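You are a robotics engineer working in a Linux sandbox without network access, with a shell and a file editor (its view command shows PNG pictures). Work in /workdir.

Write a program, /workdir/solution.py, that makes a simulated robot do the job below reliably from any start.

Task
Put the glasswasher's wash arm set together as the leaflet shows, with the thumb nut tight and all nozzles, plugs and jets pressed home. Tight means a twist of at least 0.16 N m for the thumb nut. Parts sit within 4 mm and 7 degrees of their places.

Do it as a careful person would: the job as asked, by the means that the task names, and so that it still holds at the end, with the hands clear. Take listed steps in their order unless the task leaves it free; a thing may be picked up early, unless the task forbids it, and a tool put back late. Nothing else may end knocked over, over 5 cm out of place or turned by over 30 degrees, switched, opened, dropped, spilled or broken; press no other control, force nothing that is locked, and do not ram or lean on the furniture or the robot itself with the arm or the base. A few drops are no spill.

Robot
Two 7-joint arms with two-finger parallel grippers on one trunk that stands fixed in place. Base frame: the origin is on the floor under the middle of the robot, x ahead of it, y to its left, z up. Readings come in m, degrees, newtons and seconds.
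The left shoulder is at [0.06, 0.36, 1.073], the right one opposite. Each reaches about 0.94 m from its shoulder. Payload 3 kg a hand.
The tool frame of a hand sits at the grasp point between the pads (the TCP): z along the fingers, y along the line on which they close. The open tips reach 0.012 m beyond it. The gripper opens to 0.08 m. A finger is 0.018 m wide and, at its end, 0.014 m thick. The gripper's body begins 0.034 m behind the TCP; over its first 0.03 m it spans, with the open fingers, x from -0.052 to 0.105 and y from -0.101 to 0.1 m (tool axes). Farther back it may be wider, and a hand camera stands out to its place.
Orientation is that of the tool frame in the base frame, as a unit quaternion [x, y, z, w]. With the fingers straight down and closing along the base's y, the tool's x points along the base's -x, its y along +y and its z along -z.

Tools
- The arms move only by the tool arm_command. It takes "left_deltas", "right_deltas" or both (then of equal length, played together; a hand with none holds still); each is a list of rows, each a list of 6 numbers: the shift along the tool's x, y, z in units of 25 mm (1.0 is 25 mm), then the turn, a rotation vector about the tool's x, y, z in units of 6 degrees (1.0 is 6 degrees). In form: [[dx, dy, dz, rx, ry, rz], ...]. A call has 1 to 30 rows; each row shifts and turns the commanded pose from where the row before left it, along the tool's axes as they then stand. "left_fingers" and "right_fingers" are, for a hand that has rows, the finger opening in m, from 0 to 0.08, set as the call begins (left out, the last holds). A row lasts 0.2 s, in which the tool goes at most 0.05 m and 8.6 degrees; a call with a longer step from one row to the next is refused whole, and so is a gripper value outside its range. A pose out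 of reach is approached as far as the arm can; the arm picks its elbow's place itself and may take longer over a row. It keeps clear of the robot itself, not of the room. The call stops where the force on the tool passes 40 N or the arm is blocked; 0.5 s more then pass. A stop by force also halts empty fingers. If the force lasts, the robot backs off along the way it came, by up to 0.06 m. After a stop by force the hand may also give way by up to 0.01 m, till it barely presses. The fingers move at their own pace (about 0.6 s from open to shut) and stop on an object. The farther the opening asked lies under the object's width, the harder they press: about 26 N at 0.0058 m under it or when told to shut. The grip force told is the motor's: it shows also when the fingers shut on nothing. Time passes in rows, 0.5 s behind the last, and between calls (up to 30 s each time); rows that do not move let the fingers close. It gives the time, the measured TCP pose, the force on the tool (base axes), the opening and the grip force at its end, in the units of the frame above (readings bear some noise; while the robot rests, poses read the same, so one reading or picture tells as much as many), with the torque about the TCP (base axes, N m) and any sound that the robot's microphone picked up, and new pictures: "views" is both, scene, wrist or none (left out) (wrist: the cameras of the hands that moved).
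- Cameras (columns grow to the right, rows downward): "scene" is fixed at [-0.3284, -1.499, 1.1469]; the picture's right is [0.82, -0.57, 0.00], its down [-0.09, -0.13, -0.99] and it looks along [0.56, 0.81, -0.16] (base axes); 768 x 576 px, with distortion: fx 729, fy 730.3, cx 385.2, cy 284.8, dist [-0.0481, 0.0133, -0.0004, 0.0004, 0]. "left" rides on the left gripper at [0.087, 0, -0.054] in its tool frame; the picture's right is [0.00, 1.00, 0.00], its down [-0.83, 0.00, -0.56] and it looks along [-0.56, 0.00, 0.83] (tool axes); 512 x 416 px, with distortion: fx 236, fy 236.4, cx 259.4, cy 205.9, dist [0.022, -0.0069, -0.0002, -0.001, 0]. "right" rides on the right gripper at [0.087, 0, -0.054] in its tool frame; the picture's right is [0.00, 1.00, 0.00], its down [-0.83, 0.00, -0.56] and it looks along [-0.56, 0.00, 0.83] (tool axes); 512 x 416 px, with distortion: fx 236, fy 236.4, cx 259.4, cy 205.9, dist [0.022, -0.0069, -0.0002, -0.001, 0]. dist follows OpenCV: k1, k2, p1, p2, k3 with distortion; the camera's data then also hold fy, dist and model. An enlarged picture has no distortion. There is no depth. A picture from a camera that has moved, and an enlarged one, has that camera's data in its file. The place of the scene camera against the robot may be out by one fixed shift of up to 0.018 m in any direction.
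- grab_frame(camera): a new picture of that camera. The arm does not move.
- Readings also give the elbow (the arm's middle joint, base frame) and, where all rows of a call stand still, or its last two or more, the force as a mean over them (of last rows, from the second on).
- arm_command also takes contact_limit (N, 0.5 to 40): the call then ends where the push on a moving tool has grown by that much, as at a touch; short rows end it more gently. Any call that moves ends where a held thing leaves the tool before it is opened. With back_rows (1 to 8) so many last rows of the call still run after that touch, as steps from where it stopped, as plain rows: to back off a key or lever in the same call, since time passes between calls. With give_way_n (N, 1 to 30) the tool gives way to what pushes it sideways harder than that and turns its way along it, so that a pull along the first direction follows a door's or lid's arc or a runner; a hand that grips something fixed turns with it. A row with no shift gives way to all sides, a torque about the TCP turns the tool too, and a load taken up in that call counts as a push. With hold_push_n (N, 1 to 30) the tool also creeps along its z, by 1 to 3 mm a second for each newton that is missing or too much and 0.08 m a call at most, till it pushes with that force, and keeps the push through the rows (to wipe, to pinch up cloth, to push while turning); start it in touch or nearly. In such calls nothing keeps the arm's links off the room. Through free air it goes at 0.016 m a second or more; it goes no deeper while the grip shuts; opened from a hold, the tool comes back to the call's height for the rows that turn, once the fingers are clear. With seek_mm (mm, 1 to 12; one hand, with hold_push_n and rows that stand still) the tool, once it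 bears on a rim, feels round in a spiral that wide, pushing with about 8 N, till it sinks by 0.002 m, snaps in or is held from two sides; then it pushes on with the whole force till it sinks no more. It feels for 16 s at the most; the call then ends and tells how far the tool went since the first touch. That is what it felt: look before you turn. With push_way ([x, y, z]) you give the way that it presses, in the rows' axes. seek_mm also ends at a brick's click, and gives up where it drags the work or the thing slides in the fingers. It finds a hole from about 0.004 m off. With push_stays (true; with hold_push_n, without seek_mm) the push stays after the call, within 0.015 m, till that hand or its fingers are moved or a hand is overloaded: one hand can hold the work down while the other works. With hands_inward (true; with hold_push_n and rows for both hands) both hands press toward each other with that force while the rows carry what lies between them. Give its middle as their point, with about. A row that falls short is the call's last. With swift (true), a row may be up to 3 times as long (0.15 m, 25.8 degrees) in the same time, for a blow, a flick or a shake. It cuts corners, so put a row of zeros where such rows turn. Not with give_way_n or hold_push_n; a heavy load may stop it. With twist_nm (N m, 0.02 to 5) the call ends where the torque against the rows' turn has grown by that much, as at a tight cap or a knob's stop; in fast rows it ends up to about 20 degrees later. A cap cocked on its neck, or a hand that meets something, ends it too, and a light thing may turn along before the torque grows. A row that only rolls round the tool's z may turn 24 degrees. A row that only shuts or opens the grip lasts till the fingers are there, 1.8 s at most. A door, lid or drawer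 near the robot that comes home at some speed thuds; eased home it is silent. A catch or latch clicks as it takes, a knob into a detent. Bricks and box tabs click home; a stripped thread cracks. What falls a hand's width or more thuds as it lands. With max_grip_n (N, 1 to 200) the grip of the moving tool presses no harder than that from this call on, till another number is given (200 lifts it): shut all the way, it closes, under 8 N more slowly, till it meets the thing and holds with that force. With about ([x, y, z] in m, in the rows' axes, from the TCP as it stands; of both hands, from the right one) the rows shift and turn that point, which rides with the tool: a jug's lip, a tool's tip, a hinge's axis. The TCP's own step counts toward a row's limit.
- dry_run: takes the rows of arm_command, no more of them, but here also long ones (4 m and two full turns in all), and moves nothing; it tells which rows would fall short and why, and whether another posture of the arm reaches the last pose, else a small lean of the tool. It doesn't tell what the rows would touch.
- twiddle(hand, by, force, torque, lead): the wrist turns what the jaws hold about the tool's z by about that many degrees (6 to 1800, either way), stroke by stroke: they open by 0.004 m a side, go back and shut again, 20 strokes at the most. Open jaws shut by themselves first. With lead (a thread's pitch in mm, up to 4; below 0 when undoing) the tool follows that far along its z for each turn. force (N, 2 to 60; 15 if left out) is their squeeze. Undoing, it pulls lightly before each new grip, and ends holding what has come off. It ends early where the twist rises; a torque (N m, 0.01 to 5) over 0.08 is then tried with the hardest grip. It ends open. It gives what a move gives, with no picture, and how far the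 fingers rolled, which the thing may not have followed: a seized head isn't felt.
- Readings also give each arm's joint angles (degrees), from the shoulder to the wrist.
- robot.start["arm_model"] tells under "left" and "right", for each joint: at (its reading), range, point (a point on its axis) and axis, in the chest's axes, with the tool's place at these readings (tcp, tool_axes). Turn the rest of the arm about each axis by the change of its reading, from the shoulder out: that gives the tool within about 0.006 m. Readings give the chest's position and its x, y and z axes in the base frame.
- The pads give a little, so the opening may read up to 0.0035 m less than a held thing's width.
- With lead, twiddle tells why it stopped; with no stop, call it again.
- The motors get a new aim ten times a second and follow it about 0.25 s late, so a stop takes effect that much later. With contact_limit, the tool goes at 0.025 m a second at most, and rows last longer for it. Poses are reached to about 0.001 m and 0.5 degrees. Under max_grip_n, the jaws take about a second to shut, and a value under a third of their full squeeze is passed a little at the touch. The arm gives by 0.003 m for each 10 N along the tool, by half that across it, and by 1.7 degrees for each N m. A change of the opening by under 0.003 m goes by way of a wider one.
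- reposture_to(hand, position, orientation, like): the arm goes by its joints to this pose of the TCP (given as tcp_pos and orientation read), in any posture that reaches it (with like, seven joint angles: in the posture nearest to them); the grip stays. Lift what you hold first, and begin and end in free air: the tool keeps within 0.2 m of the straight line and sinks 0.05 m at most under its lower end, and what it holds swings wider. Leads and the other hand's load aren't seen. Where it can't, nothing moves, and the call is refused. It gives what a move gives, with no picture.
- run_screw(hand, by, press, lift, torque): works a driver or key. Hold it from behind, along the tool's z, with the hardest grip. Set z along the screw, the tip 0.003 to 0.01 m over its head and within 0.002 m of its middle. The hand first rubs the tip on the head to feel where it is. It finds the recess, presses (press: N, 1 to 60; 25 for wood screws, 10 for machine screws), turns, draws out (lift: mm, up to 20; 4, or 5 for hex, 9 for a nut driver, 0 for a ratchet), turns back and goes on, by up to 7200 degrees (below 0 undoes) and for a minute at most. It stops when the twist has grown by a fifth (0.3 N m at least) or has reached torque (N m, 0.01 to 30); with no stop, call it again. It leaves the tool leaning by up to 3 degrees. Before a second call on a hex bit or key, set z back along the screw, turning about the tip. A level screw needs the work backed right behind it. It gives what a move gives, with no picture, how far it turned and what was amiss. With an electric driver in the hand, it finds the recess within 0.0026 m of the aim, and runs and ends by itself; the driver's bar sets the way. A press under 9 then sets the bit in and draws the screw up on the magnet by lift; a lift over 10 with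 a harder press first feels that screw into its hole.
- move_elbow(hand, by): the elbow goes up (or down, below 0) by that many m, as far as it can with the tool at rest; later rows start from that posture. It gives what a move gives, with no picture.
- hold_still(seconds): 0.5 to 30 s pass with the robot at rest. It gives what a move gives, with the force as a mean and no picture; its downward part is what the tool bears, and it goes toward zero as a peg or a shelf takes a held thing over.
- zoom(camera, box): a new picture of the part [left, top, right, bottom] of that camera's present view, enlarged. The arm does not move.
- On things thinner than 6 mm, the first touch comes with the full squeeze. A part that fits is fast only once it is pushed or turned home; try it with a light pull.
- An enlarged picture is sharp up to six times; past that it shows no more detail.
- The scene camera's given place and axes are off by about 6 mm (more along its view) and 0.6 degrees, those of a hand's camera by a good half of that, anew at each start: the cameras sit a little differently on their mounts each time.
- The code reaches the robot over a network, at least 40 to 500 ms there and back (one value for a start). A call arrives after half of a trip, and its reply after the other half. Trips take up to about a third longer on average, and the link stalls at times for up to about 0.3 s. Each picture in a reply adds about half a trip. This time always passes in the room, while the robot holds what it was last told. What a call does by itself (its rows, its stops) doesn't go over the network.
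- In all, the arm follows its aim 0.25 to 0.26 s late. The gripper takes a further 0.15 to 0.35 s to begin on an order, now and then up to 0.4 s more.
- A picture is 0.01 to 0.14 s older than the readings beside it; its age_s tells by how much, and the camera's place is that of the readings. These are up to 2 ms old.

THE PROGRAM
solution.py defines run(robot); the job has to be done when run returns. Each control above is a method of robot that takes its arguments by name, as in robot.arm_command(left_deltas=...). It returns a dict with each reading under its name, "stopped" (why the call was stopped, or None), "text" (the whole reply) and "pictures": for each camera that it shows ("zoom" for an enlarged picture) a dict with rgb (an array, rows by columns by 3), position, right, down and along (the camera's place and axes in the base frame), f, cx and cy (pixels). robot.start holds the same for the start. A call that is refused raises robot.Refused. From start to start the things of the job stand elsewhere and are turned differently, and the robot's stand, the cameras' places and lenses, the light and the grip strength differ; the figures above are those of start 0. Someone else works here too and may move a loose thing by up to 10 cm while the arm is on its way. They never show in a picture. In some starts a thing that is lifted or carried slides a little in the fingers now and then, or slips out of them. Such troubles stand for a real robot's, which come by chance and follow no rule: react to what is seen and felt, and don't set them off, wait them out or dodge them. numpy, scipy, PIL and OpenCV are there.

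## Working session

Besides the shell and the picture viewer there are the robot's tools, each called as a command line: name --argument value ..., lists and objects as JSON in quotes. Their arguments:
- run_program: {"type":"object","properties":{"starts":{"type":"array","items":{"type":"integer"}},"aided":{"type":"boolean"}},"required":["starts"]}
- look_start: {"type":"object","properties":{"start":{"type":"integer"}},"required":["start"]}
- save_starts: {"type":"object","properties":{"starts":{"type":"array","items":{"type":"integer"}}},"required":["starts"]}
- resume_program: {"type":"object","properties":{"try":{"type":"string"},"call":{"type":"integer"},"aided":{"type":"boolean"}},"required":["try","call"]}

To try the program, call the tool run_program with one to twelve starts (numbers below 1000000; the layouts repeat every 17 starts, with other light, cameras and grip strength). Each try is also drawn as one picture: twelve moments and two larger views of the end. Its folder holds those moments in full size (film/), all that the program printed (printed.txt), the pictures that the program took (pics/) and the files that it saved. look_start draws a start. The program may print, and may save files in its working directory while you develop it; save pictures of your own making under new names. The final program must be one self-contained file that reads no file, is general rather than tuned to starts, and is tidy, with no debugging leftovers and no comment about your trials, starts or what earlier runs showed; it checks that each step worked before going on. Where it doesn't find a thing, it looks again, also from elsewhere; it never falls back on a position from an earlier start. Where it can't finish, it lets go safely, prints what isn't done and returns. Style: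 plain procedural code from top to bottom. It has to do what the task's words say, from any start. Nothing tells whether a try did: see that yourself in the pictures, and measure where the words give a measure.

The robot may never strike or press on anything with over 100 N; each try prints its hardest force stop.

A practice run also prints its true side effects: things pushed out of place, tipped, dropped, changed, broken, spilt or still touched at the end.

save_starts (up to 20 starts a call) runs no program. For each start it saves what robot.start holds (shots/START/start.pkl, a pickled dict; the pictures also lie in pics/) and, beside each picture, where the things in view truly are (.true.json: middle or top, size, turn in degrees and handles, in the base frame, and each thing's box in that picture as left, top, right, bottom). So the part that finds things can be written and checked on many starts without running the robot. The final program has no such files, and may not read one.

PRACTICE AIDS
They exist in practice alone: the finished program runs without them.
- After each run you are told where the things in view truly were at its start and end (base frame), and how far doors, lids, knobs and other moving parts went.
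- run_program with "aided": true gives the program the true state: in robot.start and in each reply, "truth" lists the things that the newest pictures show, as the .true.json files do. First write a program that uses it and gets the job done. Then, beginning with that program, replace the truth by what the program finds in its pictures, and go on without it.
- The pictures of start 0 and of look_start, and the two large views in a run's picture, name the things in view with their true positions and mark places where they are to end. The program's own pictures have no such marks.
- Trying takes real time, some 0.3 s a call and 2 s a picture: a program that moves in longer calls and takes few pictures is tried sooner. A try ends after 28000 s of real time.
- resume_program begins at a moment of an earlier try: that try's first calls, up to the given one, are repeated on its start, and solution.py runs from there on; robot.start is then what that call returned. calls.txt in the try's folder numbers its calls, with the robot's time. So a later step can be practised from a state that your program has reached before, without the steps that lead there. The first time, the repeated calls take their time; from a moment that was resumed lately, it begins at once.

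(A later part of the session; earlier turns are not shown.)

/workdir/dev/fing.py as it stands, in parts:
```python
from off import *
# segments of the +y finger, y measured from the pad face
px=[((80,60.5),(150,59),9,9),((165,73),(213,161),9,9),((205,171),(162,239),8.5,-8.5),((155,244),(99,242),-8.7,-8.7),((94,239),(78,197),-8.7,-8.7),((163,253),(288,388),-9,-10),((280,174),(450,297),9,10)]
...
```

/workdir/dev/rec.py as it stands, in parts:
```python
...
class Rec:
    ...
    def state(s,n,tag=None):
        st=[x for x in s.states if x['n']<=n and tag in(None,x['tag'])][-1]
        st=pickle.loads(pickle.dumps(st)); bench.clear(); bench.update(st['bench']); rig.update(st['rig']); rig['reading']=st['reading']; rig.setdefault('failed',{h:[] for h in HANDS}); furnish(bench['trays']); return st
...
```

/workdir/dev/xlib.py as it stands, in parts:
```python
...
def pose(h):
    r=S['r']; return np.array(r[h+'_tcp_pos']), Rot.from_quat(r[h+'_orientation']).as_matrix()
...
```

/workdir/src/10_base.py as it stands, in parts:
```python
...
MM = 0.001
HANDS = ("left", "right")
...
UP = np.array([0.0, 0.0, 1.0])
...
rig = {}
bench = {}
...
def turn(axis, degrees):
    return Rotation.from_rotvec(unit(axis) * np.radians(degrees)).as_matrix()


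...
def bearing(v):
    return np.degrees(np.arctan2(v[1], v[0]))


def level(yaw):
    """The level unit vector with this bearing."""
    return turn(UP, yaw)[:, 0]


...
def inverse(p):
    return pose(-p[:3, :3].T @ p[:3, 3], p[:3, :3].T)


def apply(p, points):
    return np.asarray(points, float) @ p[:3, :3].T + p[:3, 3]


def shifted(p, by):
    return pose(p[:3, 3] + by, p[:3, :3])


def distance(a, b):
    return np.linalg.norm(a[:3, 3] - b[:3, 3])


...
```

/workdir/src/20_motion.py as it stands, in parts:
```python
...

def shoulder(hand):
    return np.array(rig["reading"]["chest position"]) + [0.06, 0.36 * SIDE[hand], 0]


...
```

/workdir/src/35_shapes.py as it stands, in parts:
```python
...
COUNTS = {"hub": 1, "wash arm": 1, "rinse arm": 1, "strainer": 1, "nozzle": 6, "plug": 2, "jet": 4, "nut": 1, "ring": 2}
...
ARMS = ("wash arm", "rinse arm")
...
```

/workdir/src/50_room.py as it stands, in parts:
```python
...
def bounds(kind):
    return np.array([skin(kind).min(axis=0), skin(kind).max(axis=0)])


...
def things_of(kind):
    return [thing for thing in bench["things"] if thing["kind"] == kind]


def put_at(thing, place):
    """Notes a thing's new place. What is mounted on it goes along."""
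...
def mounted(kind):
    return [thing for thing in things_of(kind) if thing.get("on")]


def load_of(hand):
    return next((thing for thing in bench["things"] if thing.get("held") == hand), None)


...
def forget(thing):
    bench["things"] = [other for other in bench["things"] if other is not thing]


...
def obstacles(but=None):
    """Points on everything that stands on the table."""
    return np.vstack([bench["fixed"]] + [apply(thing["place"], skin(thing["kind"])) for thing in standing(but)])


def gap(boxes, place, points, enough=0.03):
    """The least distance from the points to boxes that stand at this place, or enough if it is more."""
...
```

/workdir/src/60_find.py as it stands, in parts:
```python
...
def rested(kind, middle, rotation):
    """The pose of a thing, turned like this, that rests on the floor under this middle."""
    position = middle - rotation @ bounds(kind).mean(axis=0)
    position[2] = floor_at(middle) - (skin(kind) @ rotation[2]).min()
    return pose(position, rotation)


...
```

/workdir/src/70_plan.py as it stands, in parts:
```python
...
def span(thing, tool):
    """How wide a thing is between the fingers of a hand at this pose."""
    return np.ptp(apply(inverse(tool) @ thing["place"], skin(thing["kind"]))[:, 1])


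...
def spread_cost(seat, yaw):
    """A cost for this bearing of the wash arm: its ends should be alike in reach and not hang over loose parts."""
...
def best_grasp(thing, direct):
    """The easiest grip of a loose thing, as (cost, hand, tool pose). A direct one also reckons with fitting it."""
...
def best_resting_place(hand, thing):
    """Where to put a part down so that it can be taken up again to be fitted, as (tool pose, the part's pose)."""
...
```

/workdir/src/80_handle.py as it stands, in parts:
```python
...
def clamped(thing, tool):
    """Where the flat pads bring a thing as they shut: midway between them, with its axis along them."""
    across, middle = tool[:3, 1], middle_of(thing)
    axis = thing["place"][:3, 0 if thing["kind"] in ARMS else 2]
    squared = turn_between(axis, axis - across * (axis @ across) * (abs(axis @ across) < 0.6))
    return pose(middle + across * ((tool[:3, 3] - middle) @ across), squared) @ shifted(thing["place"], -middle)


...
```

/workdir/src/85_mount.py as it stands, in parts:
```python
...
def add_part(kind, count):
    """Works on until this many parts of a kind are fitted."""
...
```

```bash
cd /workdir; cat dev/devlog.py; cat dev/rec.py; cat dev/mock.py | head -60
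```

```text
# ---- dev logging
import pickle as _pk, time as _tm, sys as _sy, traceback as _tb
_LOG=open('log.txt','w'); _REC=open('rec.pkl','wb'); _N=[0]; _V=[0]; _DEPTH=[0]; _TRUTH=[None]
def _fmt(x):
    if isinstance(x,dict) and 'kind' in x: return f"<{x['kind']} {np.round(x['place'][:3,3]*1000,1).tolist()}>"
    if isinstance(x,np.ndarray) and x.shape==(4,4): return f"P{np.round(x[:3,3]*1000,1).tolist()}z{np.round(x[:3,2],3).tolist()}y{bearing(x[:3,0]):.1f}"
    if isinstance(x,np.ndarray): return str(np.round(x,4).tolist()) if x.size<10 else f'arr{x.shape}'
    if isinstance(x,(float,np.floating)): return str(round(float(x),4))
    if isinstance(x,dict): return f"v{x.get('id','?')}"
    if isinstance(x,(list,tuple)): return '('+', '.join(map(_fmt,x[:6]))+')'
    return str(x)
def dbg(*a): print(' '*_DEPTH[0]+' '.join(map(_fmt,a)),file=_LOG,flush=True)
def _rec(**k): _pk.dump(dict(k,n=_N[0]),_REC); _REC.flush()
_call=call; _CAP=1400; _OVER=[]; _WALL={}; _T0=_tm.time()
class _Stop(Exception): pass
def call(control,**a):
    if _N[0]>_CAP and not _OVER: _OVER.append(1); raise _Stop()
    w0=_tm.time()
    try: r=_call(control,**a)
    except Exception as e:
        dbg('REFUSED',control,e); raise
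    _N[0]+=1; _WALL[control]=_WALL.get(control,np.zeros(2))+[1,_tm.time()-w0]
    if r.get('truth'): _TRUTH[0]=r['truth']
    if control in('zoom','grab_frame'): return r
    extra=[l for l in r['text'].split('\n') if not l.startswith(('left_','right_','chest','time_s','left joints','right joints'))]
    hs=[h for h in HANDS if h+'_deltas' in a or a.get('hand')==h] or HANDS
    o=' '.join(f"{k.replace('left_','').replace('right_','').replace('deltas','n')}={len(v) if k.endswith('deltas') else _fmt(v)}" for k,v in a.items())
    s=f"#{_N[0]} t={r.get('time_s')} {control.replace('arm_command','')} {o} "
    if control!='dry_run':
      for h in hs: s+=f"| {h[0]} p{np.round(np.array(r[h+'_tcp_pos'])*1000,1).tolist()} F{r[h+'_ft_force']} T{r[h+'_torque']} w{r[h+'_grip_width']*1000:.1f} g{r[h+'_finger_force']} q{[round(x) for x in r[h+'_joint angles']]}"
    dbg(s, r.get('stopped') or '', *extra)
    return r
def _keep_view(v):
    if 'id' not in v:
        _V[0]+=1; v['id']=_V[0]
        meta={k:x for k,x in v.items() if k not in('rgb','smooth','edges','hsv','in front')}
        meta['opening']=opening(v['hand']); meta['load']=[(next(k for k in SHAPES if SHAPES[k] is b),q) for b,q in v['in front'][1:]]
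        _rec(what='view',view=meta,truth=_TRUTH[0],jpg=cv2.imencode('.jpg',np.clip(v['rgb'],0,255).astype('u1'),[1,96,cv2.IMWRITE_JPEG_SAMPLING_FACTOR,cv2.IMWRITE_JPEG_SAMPLING_FACTOR_444])[1])
    return v
def _wrap_view(f):
    def g(*a,**k): return _keep_view(f(*a,**k))
    return g
look=_wrap_view(look); look_over=_wrap_view(look_over); look_wide=_wrap_view(look_wide)
_fit=fit
def fit(shape,place,views,shift,tilt,axes=np.eye(3),blockers=()):
    p,s=_fit(shape,place,views,shift,tilt,axes,blockers)
    kind=next((k for k in SHAPES if SHAPES[k] is shape),'other'); who=_sy._getframe(1).f_code.co_name
    if who.startswith('<'): who=_sy._getframe(2).f_code.co_name
    ids=[v.get('id') for v in views]
    _rec(what='fit',kind=kind,who=who,start=place,place=p,support=s,ids=ids,shift=shift,tilt=tilt,axes=axes,blockers=[(next((k for k in SHAPES if SHAPES[k] is b),None),q) for b,q in blockers])
    if not _QUIET[0]:
        t=''
        if _TRUTH[0] and kind!='other':
            m=middle_of(dict(kind=kind,place=p)); c=[x for x in _TRUTH[0] if _NAMES.get(x['name'])==kind and 'centre' in x]
            if c:
                e=min((m-x['centre'] for x in c),key=np.linalg.norm)*1000
                t=f"err{np.round(e,1).tolist()}" if np.linalg.norm(e)<30 else 'err?'
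        dbg(f"fit {who} {kind} v{ids} s={s:.2f} d{np.round((p-place)[:3,3]*1000,1).tolist()} r{np.round(rotation_vector(p[:3,:3]@place[:3,:3].T),1).tolist()} {t}")
    return p,s
_NAMES={'spindle hub':'hub','intake strainer':'strainer','bearing ring':'ring','wash arm':'wash arm','rinse arm':'rinse arm','thumb nut':'nut','wash nozzle':'nozzle','flushing plug':'plug','rinse jet':'jet'}
_QUIET=[0]; _TR=[]; _SAME=4
def _state(tag): _rec(what='state',tag=tag,bench={k:v for k,v in bench.items() if k not in('fixed','leaflet')},rig={k:v for k,v in rig.items() if k not in('robot','reading','lens')},reading={k:v for k,v in rig['reading'].items() if k!='pictures'})
def _trace(name,quiet=False,state=False):
    f=globals()[name]
    def g(*a,**k):
        if state: _state(name)
        if not quiet: dbg('>',name,*a)
        _DEPTH[0]+=1; _QUIET[0]+=quiet; t=_tm.process_time()
        try: r=f(*a,**k)
        except Trouble as e:
            if not hasattr(e,'seen'):
                e.seen=1; dbg('!! TROUBLE',name,e); _TR.append((str(e),sum(bool(t.get('home')) for t in bench['things'])))
                if _SAME and _TR.count(_TR[-1])>=_SAME and not _OVER: _OVER.append(1); raise _Stop()
            raise
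        finally: _DEPTH[0]-=1; _QUIET[0]-=quiet
        if r is not None or quiet: dbg('<',name,r if name not in('views_from_above',) else '',f'{_tm.process_time()-t:.1f}s')
        if name=='recognise':
            for th in bench['things']: dbg('  ',th,th['place'][:3,2],'on' if th.get('on') else '')
        return r
    globals()[name]=g
for _n in 'calibrate survey feel_table feel_height measure_hub examine inspect_side take put_down withdraw spin_arms slide_on start_nut tighten_nut insert press_home peg_over_hole press_in examine_peg take_back check_set let_go follow_tray height_over_seat add_part ease_over work_past unwind drag dip_in went_in'.split():
    if _n in globals(): _trace(_n,state=_n in('put_down','insert','take','press_home','examine','slide_on','height_over_seat','examine_peg','check_set','drag','measure_hub','start_nut','topple','spin_arms'))
for _n in 'recognise best_spin best_resting_place'.split(): _trace(_n,quiet=True,state=True)
_run=run
def run(robot):
    try: _run(robot)
    except _Stop: print('dev cap reached')
    except BaseException:
        dbg(_tb.format_exc()); raise
    finally:
        _state('end'); dbg('calls',_N[0],'views',_V[0],'cpu',_tm.process_time(),'wall',_tm.time()-_T0,'rss',__import__('resource').getrusage(0).ru_maxrss//1000,str({k:np.round(v).tolist() for k,v in _WALL.items()}))
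from off import *
class Rec:
    def __init__(s,run,start):
        s.views={}; s.fits=[]; s.states=[]; s.truth={}
        with open(f'/workdir/runs/{run}_start{start}/rec.pkl','rb') as f:
            while True:
                try: r=pickle.load(f)
                except Exception: break
                if r['what']=='view': s.views[r['view']['id']]=r
                elif r['what']=='fit': s.fits.append(r)
                else: s.states.append(r)
    def view(s,i):
        r=s.views[i]; v=dict(r['view'],rgb=cv2.imdecode(r['jpg'],1))
        v['in front']=[(fingers_shape(v['opening']),v['tool'])]+[(SHAPES[k],p) for k,p in v.get('load',[])]; return v
    def state(s,n,tag=None):
        st=[x for x in s.states if x['n']<=n and tag in(None,x['tag'])][-1]
        st=pickle.loads(pickle.dumps(st)); bench.clear(); bench.update(st['bench']); rig.update(st['rig']); rig['reading']=st['reading']; rig.setdefault('failed',{h:[] for h in HANDS}); furnish(bench['trays']); return st
    def fits_of(s,i): return [f for f in s.fits if f['ids'] and f['ids'][-1]==i or (len(f['ids'])>1 and i in f['ids'])]
    def pic(s,i,scale=1,last=True,plain=False):
        v=s.view(i); F=[f for f in s.fits_of(i) if f['kind']!='other']
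        if last: F=list({f['kind']:f for f in F}.values())
        return draw(v,[] if plain else [(SHAPES[f['kind']],f['place']) for f in F],scale=scale*512/v['rgb'].shape[1],text=f"v{i} #{s.views[i]['n']} "+' '.join(f"{f['kind']} {f['support']:.2f}" for f in F))
if __name__=='__main__':
    # rec.py RUN START ids cols scale [plain]
    R=Rec(sys.argv[1],sys.argv[2]); ids=[]
    for p in sys.argv[3].split(','):
        a,*b=map(int,p.split('-')); ids+=range(a,(b or [a])[0]+1)
    show([R.pic(i,float(sys.argv[5]) if len(sys.argv)>5 else 1,plain=len(sys.argv)>6) for i in ids],int(sys.argv[4]) if len(sys.argv)>4 else 3)
from rec import *
import rec,off
G=off.__dict__
def install(R,vid):
    class Rb:
        Refused=RuntimeError
    rig['robot']=Rb
    def call(control,**a):
        r=rig['reading']
        for h in HANDS:
            if h+'_deltas' in a:
                p=rig['aim'][h] if 0 else tcp(h)
                for row in a[h+'_deltas']:
                    assert np.linalg.norm(row[:3])<=2.001 and np.linalg.norm(row[3:])*6<=8.6 or not any(row[:5]),row
                    p=p@pose(np.array(row[:3])*.025,Rotation.from_rotvec(np.array(row[3:])*6,degrees=True).as_matrix())
                r[h+'_tcp_pos']=p[:3,3]; r[h+'_orientation']=Rotation.from_matrix(p[:3,:3]).as_quat()
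                if h+'_fingers' in a: r[h+'_grip_width']=a[h+'_fingers']
                print('  call',h,len(a[h+'_deltas']),(p[:3,3]*1000).round(1),p[:3,2].round(3),{k:v for k,v in a.items() if 'deltas' not in k and k!='push_way'})
        return dict(r,stopped=None,text='')
    def look(hand,points,margin=0.01):
        v=R.view(vid); ld=load_of(hand)
        v['in front']=[(fingers_shape(opening(hand)),tcp(hand))]+([(SHAPES[ld['kind']],tcp(hand)@ld['in hand'])] if ld else [])
        v['tool']=tcp(hand); print('  look'); return v
    G['call']=call; G['look']=look
```

```bash
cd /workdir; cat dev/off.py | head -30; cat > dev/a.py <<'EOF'
from rec import *
import time
R=Rec('019','74'); R.state(10**6,'check_set')
print('station',bench['station'][:3,3],bearing(bench['station'][:3,0]),'hub',things_of('hub')[0]['place'][:3,3], 'shoulder',shoulder('right'))
hub=things_of('hub')[0]; put_at(hub,pose([0.631,0.073,bench['table']],hub['place'][:3,:3]))
wash=mounted('wash arm')[0]; put_at(wash,pose(wash['place'][:3,3],turn(UP,121)))
jet=max(mounted('jet'),key=lambda t:t['place'][0,3]); print(jet['place'][:3,3]); forget(jet)
for spin in range(-180,181,20):
    print(spin, round(gap(bounds('wash arm')[None],wash['place']@pose(rotation=turn(UP,spin)),bench['leaflet'])/MM),end='; ')
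print()
for name,rot in [('up',np.eye(3))]+[(f'lying{y}',turn(UP,y)@turn([0,1,0],90)) for y in (0,90,180,270)]:
    thing={'kind':'jet','place':rested('jet',np.array([0.80,-0.33,0.74]),rot)}
    bench['things'].append(thing); home=wash['place']; row=[]
    for spin in (0,25,-25,50,-50,80,-80,110,-110,140,-140,180):
        put_at(wash,home@pose(rotation=turn(UP,spin))); c=best_grasp(thing,True); row.append(f"{spin}:{c[0]:.0f}")
    put_at(wash,home); forget(thing); print(name,' '.join(row))
EOF
cd dev; time python3 a.py; python3 - <<'EOF'
import cv2
im=cv2.imread('/workdir/runs/021_start108/film.png'); print(im.shape)
cv2.imwrite('/workdir/pics/s.png',cv2.resize(im[720:960,960:1210],None,fx=4,fy=4,interpolation=cv2.INTER_CUBIC))
EOF
```

```text
import pickle,glob,sys,os,time
for _f in sorted(glob.glob('/workdir/src/*.py')): exec(compile(open(_f).read(),_f,'exec'))
np.set_printoptions(suppress=True,linewidth=200,precision=3)
def dbg(*a): print(*[np.round(x,4).tolist() if isinstance(x,np.ndarray) else round(float(x),4) if isinstance(x,(float,np.floating)) else x for x in a])
def keep(*a,**k): pass
def load(d): return pickle.load(open(glob.glob(f'/workdir/runs/{d}')[0]+'/log.pkl','rb'))
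def draw(view,items,gamma=0.7,scale=1,blockers=(),text=None):
    im=(255*(view['rgb']/255.)**gamma).astype('u1')
    im=cv2.resize(im,None,fx=scale,fy=scale,interpolation=cv2.INTER_CUBIC if scale>1 else cv2.INTER_AREA)
    for n,(shape,place) in enumerate(items):
        pts,_=visible_edges(shape,place,view,blockers)
        for u in (project(view,pts)+.5)*scale-.5: cv2.circle(im,tuple((u*16).astype(int)),14,[(255,0,255),(255,255,0),(0,255,255)][n%3],-1,cv2.LINE_AA,4)
    im=im[::-1,::-1].copy()
    if text: cv2.putText(im,text,(4,14),0,0.5,(255,0,0),1,cv2.LINE_AA)
    return im
def show(ims,cols=3,name='s'):
    ims=list(ims); H=max(i.shape[0] for i in ims); W=max(i.shape[1] for i in ims)
    ims=[np.pad(i,((0,H-i.shape[0]),(0,W-i.shape[1]),(0,0))) for i in ims]
    while len(ims)%cols: ims.append(np.zeros_like(ims[0]))
    cv2.imwrite(f'/workdir/pics/{name}.png',np.vstack([np.hstack(ims[i:i+cols]) for i in range(0,len(ims),cols)])[...,::-1])
station [0.552 0.05  0.74 ] 0.20732919353085322 hub [0.566 0.065 0.74 ] shoulder [ 0.06  -0.36   1.073]
[0.724 0.129 0.803]
-180 19; -160 -5; -140 -9; -120 -9; -100 -9; -80 -4; -60 22; -40 30; -20 30; 0 19; 20 -5; 40 -9; 60 -9; 80 -9; 100 -4; 120 22; 140 30; 160 30; 180 19; 
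up 0:2 25:3 -25:4 50:3 -50:2 80:1 -80:1 110:1 -110:1 140:1 -140:1 180:1
lying0 0:inf 25:inf -25:inf 50:inf -50:inf 80:inf -80:inf 110:inf -110:inf 140:inf -140:inf 180:inf
lying90 0:inf 25:inf -25:inf 50:inf -50:inf 80:inf -80:inf 110:inf -110:inf 140:inf -140:inf 180:inf
lying180 0:inf 25:15 -25:inf 50:5 -50:inf 80:5 -80:inf 110:3 -110:inf 140:3 -140:5 180:5
lying270 0:inf 25:9 -25:inf 50:4 -50:inf 80:3 -80:5 110:2 -110:3 140:2 -140:3 180:3
(1000, 1280, 3)
real	0m3.689s
user	0m2.727s
sys	0m0.279s
```

View /workdir/pics/s.png

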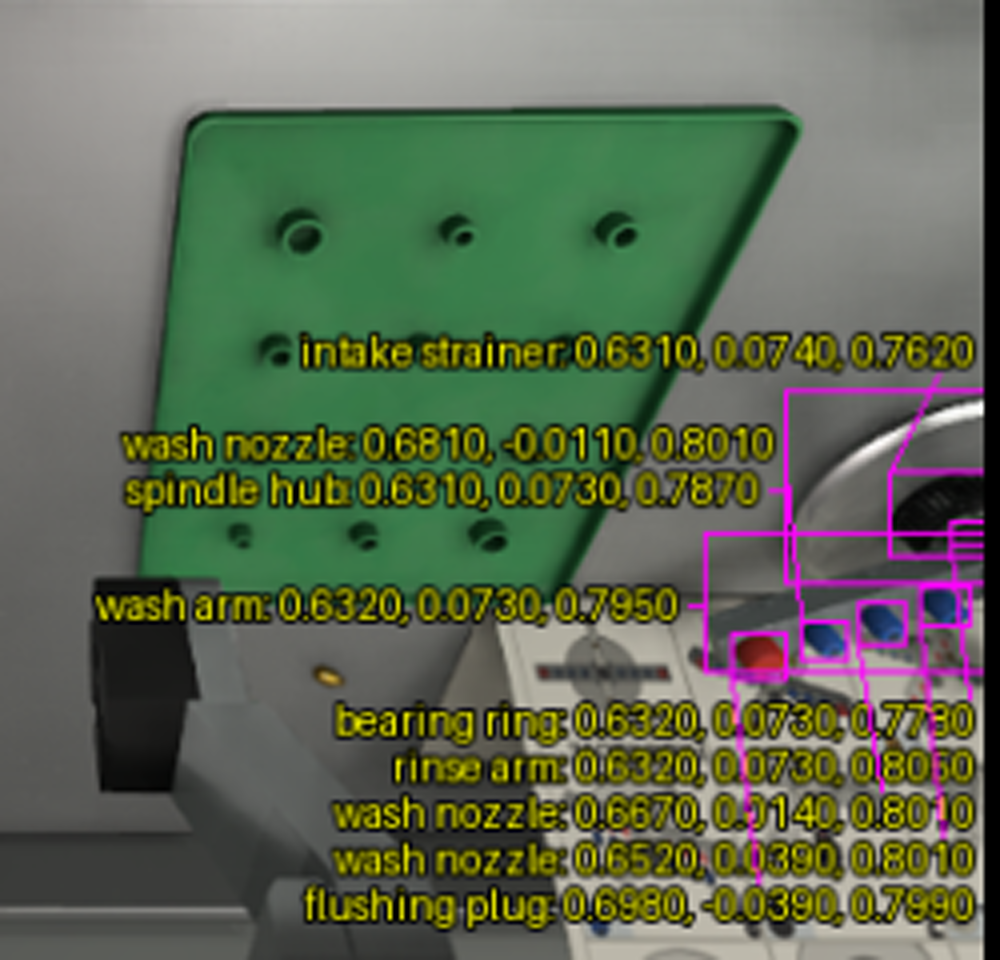

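```bash
cd /workdir; cp -r src dev/src_run021; cat > dev/psim.py <<'EOF'
# planning-level simulation of the last pegs with ideal execution: counts dead ends
from rec import *
import off, collections
G=off.__dict__
runs=[('019',s) for s in '68 74 78 79 80 83'.split()]+[('020',s) for s in '86 87 88 89 90 92 93 94 98 99 101'.split()]
trace=[]
def take(hand,thing,tool):
    trace.append('take'+hand[0]); p=clamped(thing,tool); thing.update({'held':hand,'grip':span(thing,tool),'in hand':inverse(tool)@p,'support':.9})
    r=rig['reading']; r[hand+'_tcp_pos']=tool[:3,3]+.035*UP; r[hand+'_orientation']=Rotation.from_matrix(tool[:3,:3]).as_quat(); r[hand+'_grip_width']=thing['grip']
def down(hand,place):
    t=load_of(hand); t.update(place=place,moves=t.get('moves',0)+1,held=None)
def put_down(hand): trace.append('down'); down(hand,best_resting_place(hand,load_of(hand))[1])
def stand_on_nut(hand,seat): trace.append('NUT'); down(hand,seat)
def spin_arms(d):
    w=mounted('wash arm')[0]; hit=min(gap(bounds(k)[None],mounted(k)[0]['place']@pose(rotation=turn(UP,a)),bench['leaflet']) for a in np.linspace(0,d,9)[1:] for k in ARMS)
    trace.append(f'spin{d}'+('HIT' if hit<0 else '')); put_at(w,w['place']@pose(rotation=turn(UP,d)))
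def insert(hand,arm,seat): trace.append('in'); load_of(hand).update(on=arm,place=seat,home=True,held=None)
def drag(hand,thing,tool,way): trace.append('drag'); thing['place']=shifted(thing['place'],.8*way)
G.update(take=take,put_down=put_down,stand_on_nut=stand_on_nut,spin_arms=spin_arms,insert=insert,drag=drag)
rnd=np.random.default_rng(int(sys.argv[1])); N=int(sys.argv[2]); tot=collections.Counter()
for run,st in runs:
    R=Rec(run,st)
    for k in range(N):
        R.state(10**6,'check_set'); rig['failed']={h:[] for h in HANDS}
        hub=things_of('hub')[0]; hub['measured']=True; S=bench['station']; wash=mounted('wash arm')[0]; h0=hub['place']
        while True:
            p=shifted(h0,level(rnd.uniform(0,360))*rnd.uniform(.03,.1)*(k>0)); l=apply(inverse(S),p[:3,3])
            if -.13<l[0]<.082 and abs(l[1])<.09: break
        put_at(hub,p)
        yaw=min(range(0,180,15),key=lambda y:spread_cost(wash['place'],y)); put_at(wash,pose(wash['place'][:3,3],turn(UP,yaw)))
        kind=rnd.choice(['jet','jet','nozzle','plug']); pegs=sorted(mounted(kind),key=lambda t:-distance(t['place'],wash['place'])+rnd.uniform(0,.004))
        n=min(rnd.choice([1,2,2,3]),len(pegs))
        for peg in pegs[:n]: forget(peg)
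        for _ in range(n):
            while True:
                q=apply(S,[rnd.uniform(-.17,.2),rnd.uniform(-.52,.15),0]); pl=rested(kind,q,turn(UP,rnd.uniform(0,360))@turn([0,1,0],90))
                if gap(bounds(kind)[None],pl,obstacles())>2*MM and distance(pl,hub['place'])>.095: break
            bench['things'].append({'kind':kind,'place':pl})
        trace.clear(); t=time.time(); res='ok'
        try:
            for c in range(COUNTS[kind]-n+1,COUNTS[kind]+1): add_part(kind,c)
        except Trouble as e: res='FAIL '+str(e)
        tot[res]+=1; tot['nut']+='NUT' in trace; tot['hit']+=any('HIT' in x for x in trace)
        if res!='ok' or len(trace)>5*n+2 or any('HIT' in x for x in trace): print(st,k,kind,n,(l[:2]*1000).round(),res,' '.join(trace[:14]),f'{time.time()-t:.0f}s',flush=True)
print(tot)
EOF
cd dev; time python3 psim.py 1 4
```

```text
80 3 jet 2 [ 65. -39.] FAIL the jet could not be brought to its place takel in taker down taker down taker down taker down taker down taker down 1s
Still running in the background as job /tmp/bash_jobs.1000/8e76cde80ed7 (pid 1618).
```

```bash
cd /workdir; md5sum solution.py dev/solution_plain021.py; ls /tmp/bash_jobs.1000/8e76cde80ed7; cat /tmp/bash_jobs.1000/8e76cde80ed7/rc 2>/dev/null; tail -30 /tmp/bash_jobs.1000/8e76cde80ed7/stdout; ps aux | grep psim | head; nproc; wc -l src/*
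```

```text
aef7e21b5fea1f3164a7e1299049fd08  solution.py
aef7e21b5fea1f3164a7e1299049fd08  dev/solution_plain021.py
pid
stderr
stdout
waiter
80 3 jet 2 [ 65. -39.] FAIL the jet could not be brought to its place takel in taker down taker down taker down taker down taker down taker down 1s
agent     1648  0.0  0.0   4320  2644 ?        S    12:40   0:00 grep psim
2
   104 src/10_base.py
   134 src/20_motion.py
   103 src/30_camera.py
    88 src/35_shapes.py
   188 src/40_fit.py
   315 src/50_room.py
   234 src/60_find.py
   229 src/65_survey.py
   314 src/70_plan.py
   274 src/80_handle.py
   489 src/85_mount.py
  2472 total
```

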